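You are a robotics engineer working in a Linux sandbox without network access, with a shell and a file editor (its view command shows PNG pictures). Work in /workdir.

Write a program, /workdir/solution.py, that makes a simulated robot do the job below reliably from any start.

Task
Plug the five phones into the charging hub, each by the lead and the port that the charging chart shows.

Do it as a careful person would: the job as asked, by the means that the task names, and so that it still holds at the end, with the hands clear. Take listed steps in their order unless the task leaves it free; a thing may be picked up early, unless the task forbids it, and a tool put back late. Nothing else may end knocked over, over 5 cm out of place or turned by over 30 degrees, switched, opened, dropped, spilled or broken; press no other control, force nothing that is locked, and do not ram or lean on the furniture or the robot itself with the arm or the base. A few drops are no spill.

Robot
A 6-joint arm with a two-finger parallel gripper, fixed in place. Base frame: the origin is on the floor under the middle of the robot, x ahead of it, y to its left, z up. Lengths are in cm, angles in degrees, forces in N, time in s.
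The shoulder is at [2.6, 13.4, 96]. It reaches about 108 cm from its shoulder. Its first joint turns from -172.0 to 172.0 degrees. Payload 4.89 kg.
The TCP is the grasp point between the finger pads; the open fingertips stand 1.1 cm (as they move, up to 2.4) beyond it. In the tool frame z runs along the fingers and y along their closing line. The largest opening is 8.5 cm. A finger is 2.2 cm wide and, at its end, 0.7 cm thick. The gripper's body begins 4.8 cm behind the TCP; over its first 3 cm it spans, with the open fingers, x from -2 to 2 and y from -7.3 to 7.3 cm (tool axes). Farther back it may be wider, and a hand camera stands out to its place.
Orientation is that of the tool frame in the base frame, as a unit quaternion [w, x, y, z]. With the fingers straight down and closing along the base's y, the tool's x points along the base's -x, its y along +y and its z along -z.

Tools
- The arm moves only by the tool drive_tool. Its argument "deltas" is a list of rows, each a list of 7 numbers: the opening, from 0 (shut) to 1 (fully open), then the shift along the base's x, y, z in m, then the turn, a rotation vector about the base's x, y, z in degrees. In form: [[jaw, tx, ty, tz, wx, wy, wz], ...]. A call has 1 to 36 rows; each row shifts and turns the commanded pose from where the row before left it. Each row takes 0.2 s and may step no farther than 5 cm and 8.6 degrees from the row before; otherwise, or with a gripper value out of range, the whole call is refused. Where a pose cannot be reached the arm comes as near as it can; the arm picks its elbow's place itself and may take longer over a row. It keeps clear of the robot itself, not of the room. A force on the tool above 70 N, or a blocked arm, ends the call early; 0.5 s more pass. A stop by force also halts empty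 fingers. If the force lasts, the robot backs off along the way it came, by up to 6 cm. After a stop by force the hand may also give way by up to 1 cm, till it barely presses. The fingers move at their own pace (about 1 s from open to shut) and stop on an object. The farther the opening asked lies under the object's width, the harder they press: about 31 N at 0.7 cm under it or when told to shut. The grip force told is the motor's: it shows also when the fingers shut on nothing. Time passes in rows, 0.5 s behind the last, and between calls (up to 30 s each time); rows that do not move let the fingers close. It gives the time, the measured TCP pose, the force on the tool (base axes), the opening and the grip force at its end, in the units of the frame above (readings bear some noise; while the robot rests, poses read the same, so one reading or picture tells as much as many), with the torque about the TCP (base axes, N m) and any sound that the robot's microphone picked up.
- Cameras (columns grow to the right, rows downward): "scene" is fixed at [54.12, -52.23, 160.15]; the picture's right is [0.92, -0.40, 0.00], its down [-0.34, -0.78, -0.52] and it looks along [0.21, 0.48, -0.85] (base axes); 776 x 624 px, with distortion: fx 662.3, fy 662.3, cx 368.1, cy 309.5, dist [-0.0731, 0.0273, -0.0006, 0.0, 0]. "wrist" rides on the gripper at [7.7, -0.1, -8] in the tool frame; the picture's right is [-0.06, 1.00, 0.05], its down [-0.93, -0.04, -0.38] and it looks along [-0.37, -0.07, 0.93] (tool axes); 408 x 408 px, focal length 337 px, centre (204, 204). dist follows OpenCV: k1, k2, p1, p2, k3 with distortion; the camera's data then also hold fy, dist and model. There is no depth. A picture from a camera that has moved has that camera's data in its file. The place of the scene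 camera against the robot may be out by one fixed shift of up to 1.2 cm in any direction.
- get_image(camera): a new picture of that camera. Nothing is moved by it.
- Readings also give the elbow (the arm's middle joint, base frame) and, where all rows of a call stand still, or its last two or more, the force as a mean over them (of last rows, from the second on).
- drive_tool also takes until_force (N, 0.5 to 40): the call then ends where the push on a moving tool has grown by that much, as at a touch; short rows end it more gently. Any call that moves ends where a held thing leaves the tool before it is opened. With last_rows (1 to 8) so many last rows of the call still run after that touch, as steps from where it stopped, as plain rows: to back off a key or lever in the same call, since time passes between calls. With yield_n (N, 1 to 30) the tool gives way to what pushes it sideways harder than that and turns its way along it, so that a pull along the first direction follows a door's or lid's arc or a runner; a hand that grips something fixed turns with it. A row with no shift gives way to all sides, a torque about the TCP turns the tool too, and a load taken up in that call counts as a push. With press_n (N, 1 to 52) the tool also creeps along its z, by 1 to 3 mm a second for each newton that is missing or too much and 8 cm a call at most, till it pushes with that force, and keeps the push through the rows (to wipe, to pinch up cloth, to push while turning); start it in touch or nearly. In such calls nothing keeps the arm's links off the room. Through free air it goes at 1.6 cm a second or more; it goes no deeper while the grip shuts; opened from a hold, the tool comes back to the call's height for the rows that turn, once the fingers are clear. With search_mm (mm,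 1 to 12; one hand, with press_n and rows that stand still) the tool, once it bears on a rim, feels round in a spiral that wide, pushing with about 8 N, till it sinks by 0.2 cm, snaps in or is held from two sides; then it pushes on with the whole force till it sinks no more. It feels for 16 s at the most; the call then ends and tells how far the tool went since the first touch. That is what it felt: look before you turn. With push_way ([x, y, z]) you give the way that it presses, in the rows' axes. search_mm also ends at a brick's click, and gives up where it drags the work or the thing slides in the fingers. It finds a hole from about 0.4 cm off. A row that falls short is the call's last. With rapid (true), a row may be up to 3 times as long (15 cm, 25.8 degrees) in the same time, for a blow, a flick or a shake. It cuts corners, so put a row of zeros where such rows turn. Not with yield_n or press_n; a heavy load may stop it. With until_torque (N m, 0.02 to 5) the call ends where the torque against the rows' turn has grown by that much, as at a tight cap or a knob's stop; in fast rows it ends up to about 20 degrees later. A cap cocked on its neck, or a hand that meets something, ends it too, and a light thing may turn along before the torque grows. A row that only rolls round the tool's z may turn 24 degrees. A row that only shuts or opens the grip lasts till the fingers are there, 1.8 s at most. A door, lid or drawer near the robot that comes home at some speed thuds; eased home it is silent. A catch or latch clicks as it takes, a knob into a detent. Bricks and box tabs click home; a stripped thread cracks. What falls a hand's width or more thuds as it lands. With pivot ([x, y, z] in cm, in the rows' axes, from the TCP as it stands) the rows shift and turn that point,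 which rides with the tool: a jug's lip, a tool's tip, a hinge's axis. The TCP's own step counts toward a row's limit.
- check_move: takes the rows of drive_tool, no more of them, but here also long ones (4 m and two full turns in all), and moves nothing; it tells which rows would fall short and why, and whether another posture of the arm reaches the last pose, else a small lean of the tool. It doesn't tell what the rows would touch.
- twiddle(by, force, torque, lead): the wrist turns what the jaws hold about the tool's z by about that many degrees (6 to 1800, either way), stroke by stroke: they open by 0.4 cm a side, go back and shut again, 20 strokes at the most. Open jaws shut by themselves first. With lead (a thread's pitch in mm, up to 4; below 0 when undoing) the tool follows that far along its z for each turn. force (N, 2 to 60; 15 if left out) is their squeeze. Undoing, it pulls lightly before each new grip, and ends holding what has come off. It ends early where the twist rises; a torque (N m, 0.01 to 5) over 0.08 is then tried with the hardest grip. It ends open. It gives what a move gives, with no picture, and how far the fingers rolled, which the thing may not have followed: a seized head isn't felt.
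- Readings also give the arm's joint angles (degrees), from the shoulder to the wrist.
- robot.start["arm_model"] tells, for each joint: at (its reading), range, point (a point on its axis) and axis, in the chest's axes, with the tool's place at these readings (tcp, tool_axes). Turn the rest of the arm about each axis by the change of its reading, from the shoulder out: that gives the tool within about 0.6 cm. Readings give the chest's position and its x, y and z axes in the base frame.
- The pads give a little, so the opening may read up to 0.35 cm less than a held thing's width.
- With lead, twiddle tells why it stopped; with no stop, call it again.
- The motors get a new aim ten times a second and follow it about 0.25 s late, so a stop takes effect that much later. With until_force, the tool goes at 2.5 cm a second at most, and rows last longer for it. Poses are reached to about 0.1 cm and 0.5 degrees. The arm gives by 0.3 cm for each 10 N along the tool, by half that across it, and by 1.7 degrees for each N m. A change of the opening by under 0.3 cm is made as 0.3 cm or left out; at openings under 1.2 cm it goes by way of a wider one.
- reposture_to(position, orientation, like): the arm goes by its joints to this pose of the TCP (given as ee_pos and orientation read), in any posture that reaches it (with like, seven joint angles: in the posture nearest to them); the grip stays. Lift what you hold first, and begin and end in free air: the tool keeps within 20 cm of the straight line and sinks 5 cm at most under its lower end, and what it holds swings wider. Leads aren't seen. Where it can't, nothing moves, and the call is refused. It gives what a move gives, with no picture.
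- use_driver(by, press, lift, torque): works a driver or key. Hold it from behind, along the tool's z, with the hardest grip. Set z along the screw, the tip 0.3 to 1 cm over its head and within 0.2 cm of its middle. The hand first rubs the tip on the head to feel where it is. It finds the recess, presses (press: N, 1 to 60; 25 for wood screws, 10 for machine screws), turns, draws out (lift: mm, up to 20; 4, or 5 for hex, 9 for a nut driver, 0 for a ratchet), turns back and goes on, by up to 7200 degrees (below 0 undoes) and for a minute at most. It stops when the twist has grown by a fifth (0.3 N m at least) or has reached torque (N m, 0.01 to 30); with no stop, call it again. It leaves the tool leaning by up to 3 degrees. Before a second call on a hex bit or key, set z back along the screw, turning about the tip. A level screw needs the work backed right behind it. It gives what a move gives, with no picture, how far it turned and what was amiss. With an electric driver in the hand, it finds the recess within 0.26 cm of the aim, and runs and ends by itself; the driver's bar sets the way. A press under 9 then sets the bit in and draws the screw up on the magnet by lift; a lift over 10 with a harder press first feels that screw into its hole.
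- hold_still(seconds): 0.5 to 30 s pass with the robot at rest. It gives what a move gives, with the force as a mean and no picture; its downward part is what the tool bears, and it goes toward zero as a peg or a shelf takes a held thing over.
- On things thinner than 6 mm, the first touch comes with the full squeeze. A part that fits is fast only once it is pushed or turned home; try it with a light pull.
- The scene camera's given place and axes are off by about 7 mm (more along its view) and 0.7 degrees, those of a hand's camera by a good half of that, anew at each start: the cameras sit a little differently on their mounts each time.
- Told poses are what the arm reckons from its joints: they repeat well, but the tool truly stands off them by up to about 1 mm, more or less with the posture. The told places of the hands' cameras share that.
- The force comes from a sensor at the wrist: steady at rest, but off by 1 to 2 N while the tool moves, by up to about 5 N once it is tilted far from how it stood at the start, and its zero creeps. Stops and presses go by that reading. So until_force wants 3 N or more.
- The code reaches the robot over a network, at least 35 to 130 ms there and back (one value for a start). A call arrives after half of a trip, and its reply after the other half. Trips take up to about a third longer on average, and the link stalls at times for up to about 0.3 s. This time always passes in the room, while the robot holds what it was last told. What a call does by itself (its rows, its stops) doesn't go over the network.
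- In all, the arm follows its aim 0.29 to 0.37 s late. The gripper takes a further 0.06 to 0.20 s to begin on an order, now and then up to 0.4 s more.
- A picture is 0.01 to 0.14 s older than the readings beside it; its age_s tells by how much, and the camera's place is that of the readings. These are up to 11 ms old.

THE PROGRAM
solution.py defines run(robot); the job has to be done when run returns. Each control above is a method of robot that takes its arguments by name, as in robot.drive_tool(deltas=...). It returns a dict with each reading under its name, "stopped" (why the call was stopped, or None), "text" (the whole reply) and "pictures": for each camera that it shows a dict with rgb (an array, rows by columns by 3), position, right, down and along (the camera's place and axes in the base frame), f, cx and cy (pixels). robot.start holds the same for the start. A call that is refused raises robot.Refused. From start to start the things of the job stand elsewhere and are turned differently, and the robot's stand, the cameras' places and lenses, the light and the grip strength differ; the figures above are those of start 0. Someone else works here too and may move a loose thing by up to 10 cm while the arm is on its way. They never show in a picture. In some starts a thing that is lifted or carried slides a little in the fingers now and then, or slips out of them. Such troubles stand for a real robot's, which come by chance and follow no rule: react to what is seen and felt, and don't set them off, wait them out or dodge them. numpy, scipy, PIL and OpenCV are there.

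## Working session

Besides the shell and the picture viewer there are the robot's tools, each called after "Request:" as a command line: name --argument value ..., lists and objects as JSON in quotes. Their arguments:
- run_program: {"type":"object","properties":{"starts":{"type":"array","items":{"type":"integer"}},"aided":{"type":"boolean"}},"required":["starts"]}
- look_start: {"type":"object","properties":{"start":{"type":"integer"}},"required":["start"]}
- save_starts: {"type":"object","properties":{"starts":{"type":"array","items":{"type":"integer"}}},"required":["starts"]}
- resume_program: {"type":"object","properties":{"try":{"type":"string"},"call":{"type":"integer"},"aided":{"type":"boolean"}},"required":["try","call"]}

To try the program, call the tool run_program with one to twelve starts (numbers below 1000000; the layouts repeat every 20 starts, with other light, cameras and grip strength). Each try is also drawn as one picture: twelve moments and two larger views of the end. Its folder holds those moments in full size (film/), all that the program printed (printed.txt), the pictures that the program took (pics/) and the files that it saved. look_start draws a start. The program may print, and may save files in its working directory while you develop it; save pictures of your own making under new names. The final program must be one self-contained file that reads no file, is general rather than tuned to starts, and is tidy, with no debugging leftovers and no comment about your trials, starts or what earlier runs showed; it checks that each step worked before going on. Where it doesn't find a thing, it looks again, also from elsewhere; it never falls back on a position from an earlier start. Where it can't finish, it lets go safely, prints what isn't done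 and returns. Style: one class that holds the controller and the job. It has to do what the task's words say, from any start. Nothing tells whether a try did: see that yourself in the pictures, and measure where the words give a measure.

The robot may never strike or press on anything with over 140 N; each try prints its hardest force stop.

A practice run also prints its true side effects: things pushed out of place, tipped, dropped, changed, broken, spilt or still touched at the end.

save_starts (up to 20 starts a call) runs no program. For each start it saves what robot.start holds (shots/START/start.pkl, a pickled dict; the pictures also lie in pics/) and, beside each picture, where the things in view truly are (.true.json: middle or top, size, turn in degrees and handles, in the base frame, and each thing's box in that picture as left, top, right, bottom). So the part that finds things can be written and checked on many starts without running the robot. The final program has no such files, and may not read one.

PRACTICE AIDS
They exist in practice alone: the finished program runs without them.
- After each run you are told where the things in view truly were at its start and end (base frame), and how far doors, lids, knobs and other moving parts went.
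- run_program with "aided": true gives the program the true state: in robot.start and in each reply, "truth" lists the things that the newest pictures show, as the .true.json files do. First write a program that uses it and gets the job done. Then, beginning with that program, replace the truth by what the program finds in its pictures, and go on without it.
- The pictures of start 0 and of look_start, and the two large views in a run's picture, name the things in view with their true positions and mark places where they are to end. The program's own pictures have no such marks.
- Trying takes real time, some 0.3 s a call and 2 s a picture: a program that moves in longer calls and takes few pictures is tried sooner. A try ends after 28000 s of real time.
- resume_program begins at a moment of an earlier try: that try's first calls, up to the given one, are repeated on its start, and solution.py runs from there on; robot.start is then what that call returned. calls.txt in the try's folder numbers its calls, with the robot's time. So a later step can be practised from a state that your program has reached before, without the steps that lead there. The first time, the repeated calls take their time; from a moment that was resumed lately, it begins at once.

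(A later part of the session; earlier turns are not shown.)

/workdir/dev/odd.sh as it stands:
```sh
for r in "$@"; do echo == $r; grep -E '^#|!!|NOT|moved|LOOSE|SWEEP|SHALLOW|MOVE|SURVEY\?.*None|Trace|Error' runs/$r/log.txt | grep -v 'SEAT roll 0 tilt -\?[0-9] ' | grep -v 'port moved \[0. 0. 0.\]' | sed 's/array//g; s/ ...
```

Request:
run_program --starts '[9001,9002,9003,9005,9006,9007,9012,9014,9015,9017,8014,8032]' --aided true

```text
start 9001: the program ran to its end; ended at 946 s after 746 calls; force stops 0; side effects: none; picture: runs/060_start9001/film.png
truly, at the start (base frame, cm): red lead middle [52.6, -23.9, 73.2]; wide red plug middle [61.3, -16.6, 73.5], turned -59.0 degrees; small red plug middle [65.3, -17.7, 73.4], turned -56.0 degrees; green lead middle [59.2, -0.1, 73.2]; wide green plug middle [73.2, 0.3, 73.5], turned -73.0 degrees; small green plug middle [69.5, -5.1, 73.4], turned -116.0 degrees; grey lead middle [53.4, -37.0, 73.2]; wide grey plug middle [65.7, -35.3, 73.5], turned -78.0 degrees; small grey plug middle [64.8, -43.3, 73.4], turned -133.0 degrees; black lead middle [51.8, -33.6, 73.3]; wide black plug middle [60.0, -27.6, 73.5], turned -95.0 degrees; small black plug middle [64.6, -27.5, 73.4], turned -50.0 degrees; orange lead middle [49.5, 12.1, 73.2]; wide orange plug middle [64.2, 18.3, 73.5], turned -72.0 degrees; small orange plug middle [59.3, 5.5, 73.4], turned -90.0 degrees
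truly, at the end (base frame, cm): red lead middle [61.5, -13.7, 74.7]; wide red plug middle [73.6, -5.0, 77.2], turned -95.0 degrees; small red plug middle [72.0, -26.2, 77.3], turned -97.0 degrees; green lead middle [64.3, -0.9, 74.8]; wide green plug middle [73.3, -8.5, 77.2], turned -95.0 degrees; small green plug middle [75.1, 10.8, 77.3], turned -95.0 degrees; grey lead middle [62.3, -26.8, 75.2]; wide grey plug middle [73.0, -12.0, 77.2], turned -95.0 degrees; small grey plug middle [70.5, -43.6, 77.4], turned -95.0 degrees; black lead middle [63.3, -5.8, 76.2]; wide black plug middle [72.7, -15.4, 77.2], turned -94.0 degrees; small black plug middle [74.4, 2.1, 77.4], turned 85.0 degrees; orange lead middle [59.8, -25.7, 75.1]; wide orange plug middle [72.4, -18.9, 77.2], turned -95.0 degrees; small orange plug middle [71.2, -34.9, 77.4], turned -95.0 degrees; yellow phone middle [83.3, 1.3, 77.4], turned -95.0 degrees
seated 10 steps 10

start 9002: the program ran to its end; ended at 1083 s after 843 calls; force stops 0; side effects: none; picture: runs/060_start9002/film.png
truly, at the start (base frame, cm): red lead middle [64.9, -14.4, 73.4]; wide red plug middle [77.8, -11.6, 73.6], turned -92.0 degrees; small red plug middle [77.5, -18.2, 73.6], turned -92.0 degrees; green lead middle [58.2, -12.2, 73.5]; wide green plug middle [65.5, -0.7, 73.6], turned -68.0 degrees; small green plug middle [65.8, -5.1, 73.6], turned -6.0 degrees; grey lead middle [61.5, -32.4, 73.4]; wide grey plug middle [74.9, -26.1, 73.6], turned -86.0 degrees; small grey plug middle [73.3, -37.1, 73.6], turned -78.0 degrees; black lead middle [55.8, -23.0, 73.4]; wide black plug middle [67.5, -16.7, 73.6], turned -82.0 degrees; small black plug middle [67.7, -20.8, 73.6], turned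 -52.0 degrees; orange lead middle [66.9, 14.8, 73.4]; wide orange plug middle [80.7, 8.9, 73.6], turned -115.0 degrees; small orange plug middle [70.9, 3.3, 73.6], turned -144.0 degrees
truly, at the end (base frame, cm): red lead middle [70.7, -14.3, 74.5]; wide red plug middle [82.0, -4.2, 77.3], turned -89.0 degrees; small red plug middle [82.1, -25.1, 77.6], turned -90.0 degrees; green lead middle [72.8, -1.1, 74.9]; wide green plug middle [82.0, -7.7, 77.3], turned -89.0 degrees; small green plug middle [81.6, 11.9, 77.6], turned -89.0 degrees; grey lead middle [72.9, -27.0, 75.0]; wide grey plug middle [82.1, -11.2, 77.4], turned -89.0 degrees; small grey plug middle [82.3, -43.2, 77.7], turned -90.0 degrees; black lead middle [71.6, -6.4, 75.4]; wide black plug middle [82.1, -14.7, 77.4], turned -90.0 degrees; small black plug middle [81.7, 2.8, 77.7], turned -89.0 degrees; orange lead middle [70.2, -25.6, 75.0]; wide orange plug middle [82.2, -18.2, 77.4], turned -89.0 degrees; small orange plug middle [82.2, -34.2, 77.7], turned -89.0 degrees; purple phone middle [91.4, -24.9, 77.7], turned -89.0 degrees
seated 10 steps 11

start 9003: the program ran to its end; ended at 1062 s after 871 calls; force stops 0; side effects: none; picture: runs/060_start9003/film.png
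truly, at the start (base frame, cm): red lead middle [47.6, 1.3, 72.5]; wide red plug middle [60.3, 6.0, 72.8], turned -101.0 degrees; small red plug middle [59.7, -0.5, 72.7], turned -80.0 degrees; green lead middle [52.1, 19.8, 72.7]; wide green plug middle [66.7, 18.4, 72.8], turned -124.0 degrees; small green plug middle [60.6, 11.6, 72.7], turned -108.0 degrees; grey lead middle [56.5, -17.6, 72.7]; wide grey plug middle [69.4, -20.4, 72.8], turned -111.0 degrees; small grey plug middle [66.5, -25.9, 72.7], turned -117.0 degrees; black lead middle [57.8, -14.4, 72.7]; wide black plug middle [69.0, -7.0, 72.8], turned -69.0 degrees; small black plug middle [70.7, -13.4, 72.7], turned -72.0 degrees; orange lead middle [52.8, 24.0, 72.6]; wide orange plug middle [62.3, 32.2, 72.8], turned -24.0 degrees; small orange plug middle [63.0, 25.4, 72.7], turned -113.0 degrees; yellow phone middle [78.3, 20.3, 76.8], turned -85.0 degrees
truly, at the end (base frame, cm): red lead middle [59.0, 1.6, 74.3]; wide red plug middle [69.8, 12.6, 76.5], turned -85.0 degrees; small red plug middle [71.3, -8.3, 76.9], turned -85.0 degrees; green lead middle [58.2, 18.0, 74.1]; wide green plug middle [70.0, 9.1, 76.5], turned -86.0 degrees; small green plug middle [68.4, 28.6, 76.8], turned -87.0 degrees; grey lead middle [62.3, -11.2, 74.2]; wide grey plug middle [70.3, 5.6, 76.5], turned -84.0 degrees; small grey plug middle [72.8, -26.3, 76.8], turned -86.0 degrees; black lead middle [58.6, 10.4, 74.6]; wide black plug middle [70.6, 2.1, 76.5], turned -85.0 degrees; small black plug middle [69.0, 19.6, 76.8], turned -87.0 degrees; orange lead middle [59.4, -10.1, 74.2]; wide orange plug middle [70.8, -1.4, 76.5], turned -83.0 degrees; small orange plug middle [72.1, -17.3, 76.8], turned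 -85.0 degrees; yellow phone middle [78.3, 20.3, 76.8], turned -85.0 degrees
seated 10 steps 14

start 9005: the program ran to its end; ended at 1614 s after 1279 calls; force stops 0; side effects: none; picture: runs/060_start9005/film.png
truly, at the start (base frame, cm): red lead middle [68.1, 1.0, 73.5]; wide red plug middle [81.0, -0.6, 73.8], turned -114.0 degrees; small red plug middle [78.6, -6.1, 73.7], turned -98.0 degrees; green lead middle [71.0, 6.7, 73.7]; wide green plug middle [79.4, 10.2, 73.8], turned -100.0 degrees; small green plug middle [85.0, 11.1, 73.7], turned -67.0 degrees; grey lead middle [55.1, -21.7, 73.5]; wide grey plug middle [69.8, -21.8, 73.8], turned -125.0 degrees; small grey plug middle [62.9, -30.5, 73.7], turned -94.0 degrees; black lead middle [65.5, -14.2, 73.5]; wide black plug middle [77.4, -15.8, 73.8], turned -103.0 degrees; small black plug middle [78.1, -17.9, 73.7], turned -103.0 degrees; orange lead middle [73.7, 14.4, 73.7]; wide orange plug middle [80.4, 25.7, 73.8], turned -41.0 degrees; small orange plug middle [87.3, 18.0, 73.7], turned -66.0 degrees
truly, at the end (base frame, cm): red lead middle [74.2, -2.4, 75.0]; wide red plug middle [86.0, 8.0, 77.5], turned -93.0 degrees; small red plug middle [85.3, -13.6, 77.5], turned -96.0 degrees; green lead middle [76.7, 15.1, 76.3]; wide green plug middle [85.8, 4.5, 77.5], turned -93.0 degrees; small green plug middle [87.5, 23.6, 77.5], turned 87.0 degrees; grey lead middle [75.4, -14.6, 75.6]; wide grey plug middle [85.6, 1.0, 77.5], turned -93.0 degrees; small grey plug middle [84.4, -30.3, 77.5], turned -93.0 degrees; black lead middle [73.5, 6.3, 75.3]; wide black plug middle [74.7, -11.9, 74.2], turned -143.0 degrees; small black plug middle [87.0, 15.3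, 77.5], turned 87.0 degrees; orange lead middle [73.2, -12.7, 74.8]; wide orange plug middle [85.2, -6.0, 77.5], turned -93.0 degrees; small orange plug middle [84.9, -22.0, 77.4], turned -94.0 degrees; yellow phone middle [95.6, 14.8, 77.5], turned -93.0 degrees
seated 9 steps 18

start 9006: the program ran to its end; ended at 1058 s after 895 calls; force stops 0; side effects: none; picture: runs/060_start9006/film.png
truly, at the start (base frame, cm): red lead middle [66.3, -16.1, 73.7]; wide red plug middle [77.8, -9.4, 73.9], turned -74.0 degrees; small red plug middle [79.2, -15.9, 73.8], turned -74.0 degrees; green lead middle [68.3, -4.8, 73.6]; wide green plug middle [78.0, -1.8, 73.9], turned -111.0 degrees; small green plug middle [82.8, -7.0, 73.8], turned -99.0 degrees; grey lead middle [63.6, -39.9, 73.6]; wide grey plug middle [77.4, -36.1, 73.9], turned -102.0 degrees; small grey plug middle [74.0, -48.6, 73.8], turned -87.0 degrees; black lead middle [58.1, -23.6, 73.7]; wide black plug middle [71.0, -22.1, 73.9], turned -98.0 degrees; small black plug middle [70.4, -28.5, 73.8], turned -98.0 degrees; orange lead middle [66.9, 13.8, 73.6]; wide orange plug middle [77.1, 20.1, 73.9], turned -92.0 degrees; small orange plug middle [80.8, 11.7, 73.8], turned -100.0 degrees
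truly, at the end (base frame, cm): red lead middle [73.7, -14.5, 75.0]; wide red plug middle [85.7, -4.4, 77.6], turned -92.0 degrees; small red plug middle [84.5, -25.9, 77.6], turned -95.0 degrees; green lead middle [76.5, 2.6, 75.0]; wide green plug middle [85.6, -7.8, 77.6], turned -95.0 degrees; small green plug middle [87.9, 11.3, 77.5], turned -95.0 degrees; grey lead middle [74.7, -25.6, 75.4]; wide grey plug middle [85.2, -11.3, 77.6], turned -95.0 degrees; small grey plug middle [83.0, -42.6, 77.6], turned -96.0 degrees; black lead middle [75.8, -6.5, 75.0]; wide black plug middle [84.9, -14.8, 77.6], turned -95.0 degrees; small black plug middle [87.2, 2.9, 77.6], turned -96.0 degrees; orange lead middle [72.3, -24.7, 75.3]; wide orange plug middle [84.6, -18.3, 77.6], turned -95.0 degrees; small orange plug middle [83.7, -34.2, 77.6], turned -95.0 degrees; yellow phone middle [95.7, 2.1, 77.6], turned -95.0 degrees
seated 10 steps 13

start 9007: the program ran to its end; ended at 1148 s after 885 calls; force stops 0; side effects: none; picture: runs/060_start9007/film.png
truly, at the start (base frame, cm): red lead middle [60.9, -2.8, 73.1]; wide red plug middle [75.6, -0.4, 73.3], turned -92.0 degrees; small red plug middle [70.5, -3.1, 73.3], turned -63.0 degrees; green lead middle [55.3, 10.8, 73.3]; wide green plug middle [69.8, 12.8, 73.3], turned -85.0 degrees; small green plug middle [64.5, 2.4, 73.3], turned -115.0 degrees; grey lead middle [62.4, -30.2, 73.1]; wide grey plug middle [74.9, -25.2, 73.3], turned -84.0 degrees; small grey plug middle [75.1, -32.5, 73.3], turned -76.0 degrees; black lead middle [54.5, -19.2, 73.2]; wide black plug middle [66.0, -16.2, 73.3], turned -43.0 degrees; small black plug middle [64.6, -13.0, 73.3], turned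 -34.0 degrees; orange lead middle [61.8, 19.1, 73.4]; wide orange plug middle [68.0, 22.7, 73.3], turned -134.0 degrees; small orange plug middle [73.9, 25.9, 73.4], turned -90.0 degrees
truly, at the end (base frame, cm): red lead middle [66.8, -4.6, 74.3]; wide red plug middle [79.1, 5.1, 77.1], turned -95.0 degrees; small red plug middle [77.1, -16.2, 77.1], turned -96.0 degrees; green lead middle [69.7, 12.9, 75.0]; wide green plug middle [78.7, 1.6, 77.0], turned 84.0 degrees; small green plug middle [81.1, 20.7, 77.1], turned 84.0 degrees; grey lead middle [67.3, -16.5, 74.7]; wide grey plug middle [78.3, -1.9, 77.1], turned -96.0 degrees; small grey plug middle [75.2, -33.3, 77.1], turned -97.0 degrees; black lead middle [69.4, 7.6, 75.0]; wide black plug middle [77.9, -5.4, 77.2], turned -96.0 degrees; small black plug middle [80.2, 12.2, 77.2], turned -96.0 degrees; orange lead middle [65.1, -17.7, 74.7]; wide orange plug middle [77.5, -8.8, 77.1], turned -96.0 degrees; small orange plug middle [76.1, -24.7, 77.2], turned -98.0 degrees; yellow phone middle [89.0, 11.2, 77.2], turned -96.0 degrees
seated 10 steps 14

start 9012: the program ran to its end; ended at 1083 s after 853 calls; force stops 0; side effects: none; picture: runs/060_start9012/film.png
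truly, at the start (base frame, cm): red lead middle [62.2, 11.8, 73.3]; wide red plug middle [74.7, 9.2, 73.3], turned -153.0 degrees; small red plug middle [72.0, 7.5, 73.3], turned -89.0 degrees; green lead middle [61.4, 19.8, 73.2]; wide green plug middle [75.3, 26.7, 73.3], turned -77.0 degrees; small green plug middle [71.7, 18.5, 73.3], turned -75.0 degrees; grey lead middle [74.1, -16.4, 73.1]; wide grey plug middle [85.6, -20.4, 73.3], turned -149.0 degrees; small grey plug middle [84.4, -24.1, 73.3], turned -105.0 degrees; black lead middle [73.8, -5.4, 73.1]; wide black plug middle [84.6, -7.3, 73.3], turned -145.0 degrees; small black plug middle [85.9, -12.2, 73.3], turned -110.0 degrees; orange lead middle [65.8, 34.2, 73.1]; wide orange plug middle [76.5, 36.5, 73.3], turned -102.0 degrees; small orange plug middle [79.8, 34.1, 73.3], turned -73.0 degrees
truly, at the end (base frame, cm): red lead middle [73.9, 6.2, 74.4]; wide red plug middle [83.3, 19.6, 77.1], turned -83.0 degrees; small red plug middle [86.4, -1.8, 77.0], turned -83.0 degrees; green lead middle [71.3, 24.4, 74.7]; wide green plug middle [83.7, 16.2, 77.1], turned 97.0 degrees; small green plug middle [82.0, 35.3, 77.1], turned 97.0 degrees; grey lead middle [76.9, -4.1, 74.9]; wide grey plug middle [84.1, 12.7, 77.1], turned -83.0 degrees; small grey plug middle [88.4, -18.4, 77.1], turned -83.0 degrees; black lead middle [74.3, 14.3, 74.4]; wide black plug middle [84.5, 9.2, 77.1], turned -83.0 degrees; small black plug middle [83.0, 26.9, 77.1], turned -83.0 degrees; orange lead middle [74.2, -3.2, 74.8]; wide orange plug middle [84.9, 5.7, 77.1], turned -83.0 degrees; small orange plug middle [87.4, -10.1, 77.1], turned -83.0 degrees; yellow phone middle [91.5, 28.0, 77.1], turned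 -83.0 degrees
seated 10 steps 12

start 9014: the program ran to its end; ended at 1104 s after 860 calls; force stops 0; side effects: none; picture: runs/060_start9014/film.png
truly, at the start (base frame, cm): red lead middle [54.1, -6.6, 72.9]; wide red plug middle [66.7, -10.5, 73.0], turned -140.0 degrees; small red plug middle [60.2, -19.1, 73.0], turned -110.0 degrees; green lead middle [61.7, 1.5, 72.8]; wide green plug middle [75.7, -0.3, 73.0], turned -126.0 degrees; small green plug middle [70.0, 0.4, 73.0], turned -48.0 degrees; grey lead middle [45.3, -28.5, 72.7]; wide grey plug middle [55.8, -23.7, 73.0], turned -129.0 degrees; small grey plug middle [58.8, -35.0, 73.0], turned -99.0 degrees; black lead middle [60.5, -34.2, 72.8]; wide black plug middle [71.6, -27.0, 73.0], turned -71.0 degrees; small black plug middle [73.6, -33.2, 73.0], turned -71.0 degrees; orange lead middle [50.2, 2.6, 72.9]; wide orange plug middle [62.4, 11.0, 73.0], turned -50.0 degrees; small orange plug middle [61.9, 1.9, 73.0], turned -76.0 degrees
truly, at the end (base frame, cm): red lead middle [64.9, -13.9, 74.3]; wide red plug middle [76.9, -5.0, 76.8], turned -92.0 degrees; small red plug middle [75.7, -25.7, 77.1], turned -93.0 degrees; green lead middle [66.6, 2.6, 75.8]; wide green plug middle [76.7, -8.4, 76.8], turned -93.0 degrees; small green plug middle [77.3, 11.1, 77.1], turned 88.0 degrees; grey lead middle [66.4, -27.6, 74.6]; wide grey plug middle [76.6, -12.0, 76.8], turned -92.0 degrees; small grey plug middle [74.8, -44.1, 77.1], turned -93.0 degrees; black lead middle [65.3, -5.5, 75.8]; wide black plug middle [76.4, -15.4, 76.7], turned -93.0 degrees; small black plug middle [76.9, 2.0, 77.1], turned 88.0 degrees; orange lead middle [63.6, -26.0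, 74.5]; wide orange plug middle [76.2, -19.0, 76.7], turned -92.0 degrees; small orange plug middle [75.2, -34.9, 77.1], turned -93.0 degrees; purple phone middle [85.1, -26.2, 77.1], turned -93.0 degrees
seated 10 steps 12

start 9015: the program ran to its end; ended at 1133 s after 879 calls; force stops 0; side effects: none; picture: runs/060_start9015/film.png
truly, at the start (base frame, cm): red lead middle [55.4, 3.9, 72.8]; wide red plug middle [67.3, 9.9, 73.0], turned -69.0 degrees; small red plug middle [68.5, 1.7, 73.0], turned -83.0 degrees; green lead middle [52.0, 13.0, 72.8]; wide green plug middle [60.1, 21.1, 73.0], turned -73.0 degrees; small green plug middle [65.6, 17.2, 73.0], turned -51.0 degrees; grey lead middle [58.7, -24.3, 72.9]; wide grey plug middle [68.5, -23.7, 73.1], turned -60.0 degrees; small grey plug middle [71.3, -28.0, 73.0], turned -87.0 degrees; black lead middle [48.2, -6.7, 72.9]; wide black plug middle [55.9, 3.8, 73.1], turned -41.0 degrees; small black plug middle [60.7, -3.6, 73.0], turned -98.0 degrees; orange lead middle [53.7, 40.6, 72.8]; wide orange plug middle [67.0, 34.2, 73.0], turned -102.0 degrees; small orange plug middle [60.0, 34.2, 73.0], turned -78.0 degrees
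truly, at the end (base frame, cm): red lead middle [58.8, 4.5, 74.1]; wide red plug middle [69.1, 16.5, 76.8], turned -85.0 degrees; small red plug middle [71.1, -4.6, 76.9], turned -85.0 degrees; green lead middle [57.9, 22.5, 76.0]; wide green plug middle [69.4, 13.0, 76.8], turned -85.0 degrees; small green plug middle [67.8, 32.4, 77.0], turned 95.0 degrees; grey lead middle [62.0, -6.4, 74.9]; wide grey plug middle [69.7, 9.5, 76.8], turned -84.0 degrees; small grey plug middle [72.7, -22.1, 77.0], turned -85.0 degrees; black lead middle [59.7, 17.1, 75.2]; wide black plug middle [70.0, 6.0, 76.8], turned -85.0 degrees; small black plug middle [68.6, 23.6, 77.0], turned -86.0 degrees; orange lead middle [59.1, -5.3, 74.5]; wide orange plug middle [70.3, 2.6, 76.8], turned -85.0 degrees; small orange plug middle [71.9, -13.4, 77.0], turned -85.0 degrees; yellow phone middle [77.6, 24.4, 77.0], turned -85.0 degrees
seated 10 steps 12

start 9017: the program ran to its end; ended at 1120 s after 924 calls; force stops 0; side effects: none; picture: runs/060_start9017/film.png
truly, at the start (base frame, cm): red lead middle [66.9, -1.0, 73.9]; wide red plug middle [78.0, 1.9, 74.2], turned -121.0 degrees; small red plug middle [79.9, -4.3, 74.1], turned -69.0 degrees; green lead middle [72.5, 6.5, 74.1]; wide green plug middle [78.2, 15.4, 74.2], turned -74.0 degrees; small green plug middle [86.9, 12.1, 74.1], turned -66.0 degrees; grey lead middle [60.6, -21.9, 73.9]; wide grey plug middle [66.4, -10.4, 74.2], turned -2.0 degrees; small grey plug middle [70.2, -16.6, 74.3], turned -86.0 degrees; black lead middle [72.2, -15.5, 74.0]; wide black plug middle [82.1, -6.7, 74.2], turned -63.0 degrees; small black plug middle [85.0, -12.6, 74.1], turned -63.0 degrees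; orange lead middle [70.3, 32.3, 73.9]; wide orange plug middle [80.7, 25.3, 74.2], turned -148.0 degrees; small orange plug middle [75.8, 20.4, 74.1], turned -171.0 degrees
truly, at the end (base frame, cm): red lead middle [77.9, 2.9, 75.4]; wide red plug middle [89.0, 14.2, 77.9], turned -88.0 degrees; small red plug middle [89.6, -6.6, 78.3], turned -88.0 degrees; green lead middle [78.1, 19.4, 75.4]; wide green plug middle [89.1, 10.7, 77.9], turned -87.0 degrees; small green plug middle [88.0, 30.3, 78.2], turned -89.0 degrees; grey lead middle [81.0, -9.6, 75.4]; wide grey plug middle [89.3, 7.2, 77.9], turned -87.0 degrees; small grey plug middle [90.3, -24.9, 78.4], turned -89.0 degrees; black lead middle [78.2, 12.1, 75.5]; wide black plug middle [89.4, 3.7, 77.9], turned -87.0 degrees; small black plug middle [88.4, 21.1, 78.3], turned -88.0 degrees; orange lead middle [77.8, -8.1, 75.6]; wide orange plug middle [89.6, 0.2, 77.9], turned -87.0 degrees; small orange plug middle [90.0, -15.8, 78.3], turned -88.0 degrees; yellow phone middle [97.8, 21.5, 78.3], turned -88.0 degrees
seated 10 steps 11

start 8014: the program ran to its end; ended at 1223 s after 961 calls; force stops 0; side effects: none; picture: runs/060_start8014/film.png
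truly, at the start (base frame, cm): red lead middle [54.1, -6.6, 72.9]; wide red plug middle [66.7, -10.4, 73.0], turned -140.0 degrees; small red plug middle [60.2, -19.1, 73.0], turned -110.0 degrees; green lead middle [61.7, 1.5, 72.8]; wide green plug middle [75.7, -0.3, 73.0], turned -126.0 degrees; small green plug middle [70.0, 0.5, 73.0], turned -48.0 degrees; grey lead middle [45.3, -28.5, 72.7]; wide grey plug middle [55.8, -23.7, 73.0], turned -129.0 degrees; small grey plug middle [58.9, -35.0, 73.0], turned -99.0 degrees; black lead middle [60.6, -34.2, 72.8]; wide black plug middle [71.6, -26.9, 73.0], turned -71.0 degrees; small black plug middle [73.7, -33.2, 73.0], turned -71.0 degrees; orange lead middle [50.2, 2.6, 72.9]; wide orange plug middle [62.4, 11.1, 73.0], turned -50.0 degrees; small orange plug middle [61.9, 1.9, 73.0], turned -76.0 degrees; purple phone middle [85.0, -26.1, 77.1], turned -93.0 degrees
truly, at the end (base frame, cm): red lead middle [64.8, -14.4, 74.3]; wide red plug middle [76.9, -4.9, 76.7], turned -92.0 degrees; small red plug middle [75.6, -25.7, 77.1], turned -94.0 degrees; green lead middle [66.9, 2.7, 76.2]; wide green plug middle [76.7, -8.4, 76.8], turned -94.0 degrees; small green plug middle [77.3, 11.1, 77.1], turned 87.0 degrees; grey lead middle [66.4, -27.6, 74.6]; wide grey plug middle [76.6, -11.9, 76.8], turned -92.0 degrees; small grey plug middle [74.8, -44.1, 77.1], turned -93.0 degrees; black lead middle [65.1, -5.8, 75.7]; wide black plug middle [76.4, -15.4, 76.7], turned -93.0 degrees; small black plug middle [76.9, 2.0, 77.1], turned 87.0 degrees; orange lead middle [63.7, -25.9, 74.5]; wide orange plug middle [76.2, -18.9, 76.7], turned -92.0 degrees; small orange plug middle [75.2, -34.9, 77.1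], turned -93.0 degrees; yellow phone middle [86.3, 1.6, 77.1], turned -93.0 degrees
seated 10 steps 13

start 8032: the program ran to its end; ended at 1039 s after 849 calls; force stops 0; side effects: none; picture: runs/060_start8032/film.png
truly, at the start (base frame, cm): red lead middle [62.2, 11.8, 73.3]; wide red plug middle [74.7, 9.2, 73.3], turned -153.0 degrees; small red plug middle [72.0, 7.5, 73.3], turned -89.0 degrees; green lead middle [61.4, 19.8, 73.2]; wide green plug middle [75.3, 26.7, 73.3], turned -77.0 degrees; small green plug middle [71.7, 18.5, 73.3], turned -75.0 degrees; grey lead middle [74.1, -16.4, 73.1]; wide grey plug middle [85.6, -20.4, 73.3], turned -149.0 degrees; small grey plug middle [84.4, -24.1, 73.3], turned -105.0 degrees; black lead middle [73.8, -5.4, 73.1]; wide black plug middle [84.6, -7.3, 73.3], turned -145.0 degrees; small black plug middle [85.9, -12.2, 73.3], turned -110.0 degrees; orange lead middle [65.8, 34.2, 73.1]; wide orange plug middle [76.5, 36.5, 73.3], turned -102.0 degrees; small orange plug middle [79.8, 34.1, 73.3], turned -73.0 degrees
truly, at the end (base frame, cm): red lead middle [73.7, 6.6, 74.5]; wide red plug middle [83.3, 19.6, 77.1], turned -83.0 degrees; small red plug middle [86.4, -1.8, 77.0], turned -83.0 degrees; green lead middle [73.0, 26.8, 76.4]; wide green plug middle [83.7, 16.2, 77.1], turned -84.0 degrees; small green plug middle [82.0, 35.3, 77.2], turned 97.0 degrees; grey lead middle [76.9, -4.1, 74.8]; wide grey plug middle [84.1, 12.6, 77.1], turned -83.0 degrees; small grey plug middle [88.4, -18.4, 77.1], turned -83.0 degrees; black lead middle [74.3, 14.5, 74.5]; wide black plug middle [84.5, 9.2, 77.1], turned -83.0 degrees; small black plug middle [83.0, 26.9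, 77.1], turned -83.0 degrees; orange lead middle [74.2, -3.3, 74.8]; wide orange plug middle [84.9, 5.7, 77.1], turned -82.0 degrees; small orange plug middle [87.4, -10.1, 77.1], turned -83.0 degrees; yellow phone middle [91.5, 28.0, 77.1], turned -83.0 degrees
seated 10 steps 12
```

```bash
cd /workdir && sh dev/odd.sh $(cd runs; ls -d 060_*) | grep -v '^ *moved' | cut -c1-150 | grep -v '^#[0-9]* [a-z]* *; ' | head -150
```

```text
== 060_start8014

#1 t=78 call=88 orange PARK
 NOT SEATED

#2 t=182 call=154 green 
 !! held -93.0 [ 0.53 0.05 -2.58] 100 to home [-1.58 0.12 0.04]

#3 t=301 call=243 green 
 fit z 0.85 [ 55. -21. -4.] sup 0.89 sw -0.00  shift -0.80 skew 0 pitch 0 open 2.05 cost 1.8 SHALLOW
 !!SEAT roll 0 tilt -21 raised 0.47 [-2.71 20.85 -0.14]
 !! held 87.0 [ 1.01 0.03 -2.13] 105 to home [-1.26 -0.04 -0.13]
 !! after 87.0 [ 0.17 0.07 -1.42] 151 to home [-1.97 0.12 0.57]
 MOVE False 341 [61.08, 15.36, 75.57] [0.8, 1.1, 2.5] None row 10: the force on the tool changed by as much as was asked; t
 NOT SEATED

#4 t=460 call=368 green 
 !!BACK 1.9

#5 t=526 call=426 black 
== 060_start8032

#1 t=76 call=88 red 
#3 t=240 call=212 green PARK
 NOT SEATED
== 060_start9001
== 060_start9002

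#1 t=88 call=89 black PARK
 fit z 0.47 [ 8. -2. -1.] sup 0.79 sw -0.03  shift -0.20 skew 0 pitch 0 open 2.50 cost 1.5 SHALLOW
 NOT SEATED
#4 t=363 call=289 grey 
 fit z 0.35 [ 4. -1. 6.] sup 0.88 sw -0.02  shift -0.20 skew 0 pitch 0 open 2.50 cost 1.5 SWEEP
== 060_start9003

#1 t=75 call=88 black 
#3 t=250 call=224 grey 
 fit z 0.38 [-66. 0. 1.] sup 0.85 sw -0.01  shift 0.00 skew 40 pitch 15 open 4.87 cost 5.6 LOOSE
#7 t=598 call=495 red PARK
 fit z 0.48 [-8. -6. 3.] sup 0.90 sw -0.02  shift -0.21 skew 0 pitch 0 open 2.50 cost 1.5 SHALLOW
 !!BACK 1.7
 NOT SEATED

#8 t=701 call=575 green 
 fit z 0.48 [-39. -0. 3.] sup 0.87 sw -0.03  shift -0.90 skew 20 pitch 0 open 3.41 cost 4.3 LOOSE
== 060_start9005
#5 t=417 call=351 red PARK
 NOT SEATED

#6 t=516 call=417 black 
 fit z 0.37 [-13. -3. -0.] sup 0.74 sw -0.01  shift -3.57 skew 1 pitch 0 open 1.25 cost 4.3 LOOSE
 fit z 0.32 [-13. -3. 4.] sup 0.68 sw -0.04  shift 2.48 skew 0 pitch 0 open 1.65 cost 4.8 LOOSE
 NOT SEATED

#7 t=629 call=501 black 
 MOVE False 556 [72.58, -1.69, 76.08] [-1.1, -0.3, 0.8] None row 10: the force on the tool changed by as much as was asked; t
 NOT SEATED
#9 t=838 call=644 black 
 !!TOPPLE h -90.0 1.7
 MOVE False 682 [62.55, -8.3, 76.81] [-1.2, 0.2, -0.9] None row 13: the force on the tool changed by as much as was asked; t
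 NOT SEATED

#10 t=911 call=700 black 
 !!TOPPLE h 90.0 1.8
 MOVE False 738 [58.76, -11.16, 77.47] [-1.3, 0.3, -0.2] None row 10: the force on the tool changed by as much as was asked; t
 NOT SEATED

#11 t=983 call=756 black 
 !!TOPPLE h 90.0 3.1
 MOVE False 794 [59.54, -12.66, 77.61] [0.3, -0.3, 1.9] None row 10: the force on the tool changed by as much as was asked; t
 NOT SEATED

#12 t=1056 call=812 black 
 !!TOPPLE h -90.0 2.2
 NOT SEATED

#13 t=1129 call=869 black 
 !!TOPPLE h 90.0 2.2
 NOT SEATED
== 060_start9006
#2 t=187 call=166 green 
 fit z 0.67 [ 50. -15. -1.] sup 0.92 sw -0.05  shift -0.73 skew 0 pitch 0 open 2.05 cost 3.3 SHALLOW SWEEP
 MOVE False 195 [71.2, 19.99, 76.91] [0.3, -0.1, 0.5] None 
 MOVE False 196 [70.93, 20.1, 78.32] [-0.1, 0.3, 0.0] None 
 NOT SEATED

#3 t=233 call=213 green 
 fit z 0.56 [51. -6. -8.] sup 0.88 sw -0.05  shift 1.58 skew 20 pitch 0 open 2.93 cost 4.4 LOOSE
 NOT SEATED

#4 t=292 call=262 green 
 !!BACK 0.7

#5 t=361 call=322 red 
 fit z 0.40 [16. -2. -1.] sup 0.86 sw -0.01  shift -0.20 skew 0 pitch 0 open 2.50 cost 1.5 SWEEP
== 060_start9007

#1 t=82 call=88 black PARK
 NOT SEATED
#6 t=544 call=410 orange 
 fit z 0.36 [-44. -0. 4.] sup 0.81 sw -0.02  shift -0.20 skew 0 pitch 0 open 2.50 cost 3.0 SWEEP
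 MOVE False 435 [67.91, 22.84, 76.22] [0.3, 0.2, 1.4] None row 3: the force on the tool changed by as much as was asked; th
 NOT SEATED

#7 t=587 call=454 orange 
 fit z 0.41 [-46. -0. 2.] sup 0.82 sw -0.02  shift 1.10 skew 0 pitch 0 open 2.50 cost 4.0 LOOSE
#9 t=766 call=592 green 
 fit z 0.42 [-103. 0. -7.] sup 0.76 sw -0.06  shift -0.20 skew 0 pitch 0 open 2.05 cost 1.6 SWEEP
 fit z 0.46 [-37. 2. -1.] sup 0.77 sw -0.04  shift -0.55 skew 0 pitch 0 open 2.50 cost 2.5 SWEEP
 MOVE False 638 [65.35, 4.54, 75.65] [0.3, 0.5, 0.2] None row 5: the force on the tool changed by as much as was asked; th
 !!BACK 1.1
== 060_start9012

#1 t=82 call=88 red 
#3 t=255 call=215 green PARK
 NOT SEATED
== 060_start9014

#1 t=79 call=90 orange PARK
 NOT SEATED
#3 t=289 call=226 green 
 fit z 0.62 [ 49. -0. -11.] sup 0.83 sw 0.01  shift -0.20 skew 0 pitch 0 open 2.05 cost 1.5 SHALLOW
 MOVE False 255 [60.93, 15.26, 75.33] [-0.7, -0.3, 0.0] None row 10: the force on the tool changed by as much as was asked; t
 !!TOPPLE h -90.0 1.3
 NOT SEATED

#4 t=357 call=281 green 
 !!SEAT roll 0 tilt -10 raised 0.28 [-2.53 10.11 0.07]

#5 t=417 call=334 black 
#7 t=581 call=458 red 
 fit z 0.40 [-45. 1. 3.] sup 0.80 sw -0.03  shift -0.20 skew 0 pitch 0 open 2.50 cost 1.6 SWEEP
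#11 t=926 call=716 orange 
 !!SEAT roll 0 tilt -11 raised 0.01 [-2.54 11.26 -0.01]

== 060_start9015

#1 t=82 call=88 black PARK
 !!draw 0 [0.3 0.3 0.3 1. 1.4] False
 NOT SEATED

#2 t=159 call=146 red 
 !!BACK 1.8
#4 t=329 call=275 green PARK
 NOT SEATED
#9 t=769 call=599 orange 
 !!BACK 1.9
== 060_start9017
#2 t=196 call=176 green 
 fit z 0.73 [ 40. -11. -1.] sup 0.91 sw -0.01  shift -0.33 skew 0 pitch 0 open 2.05 cost 1.5 SHALLOW
```

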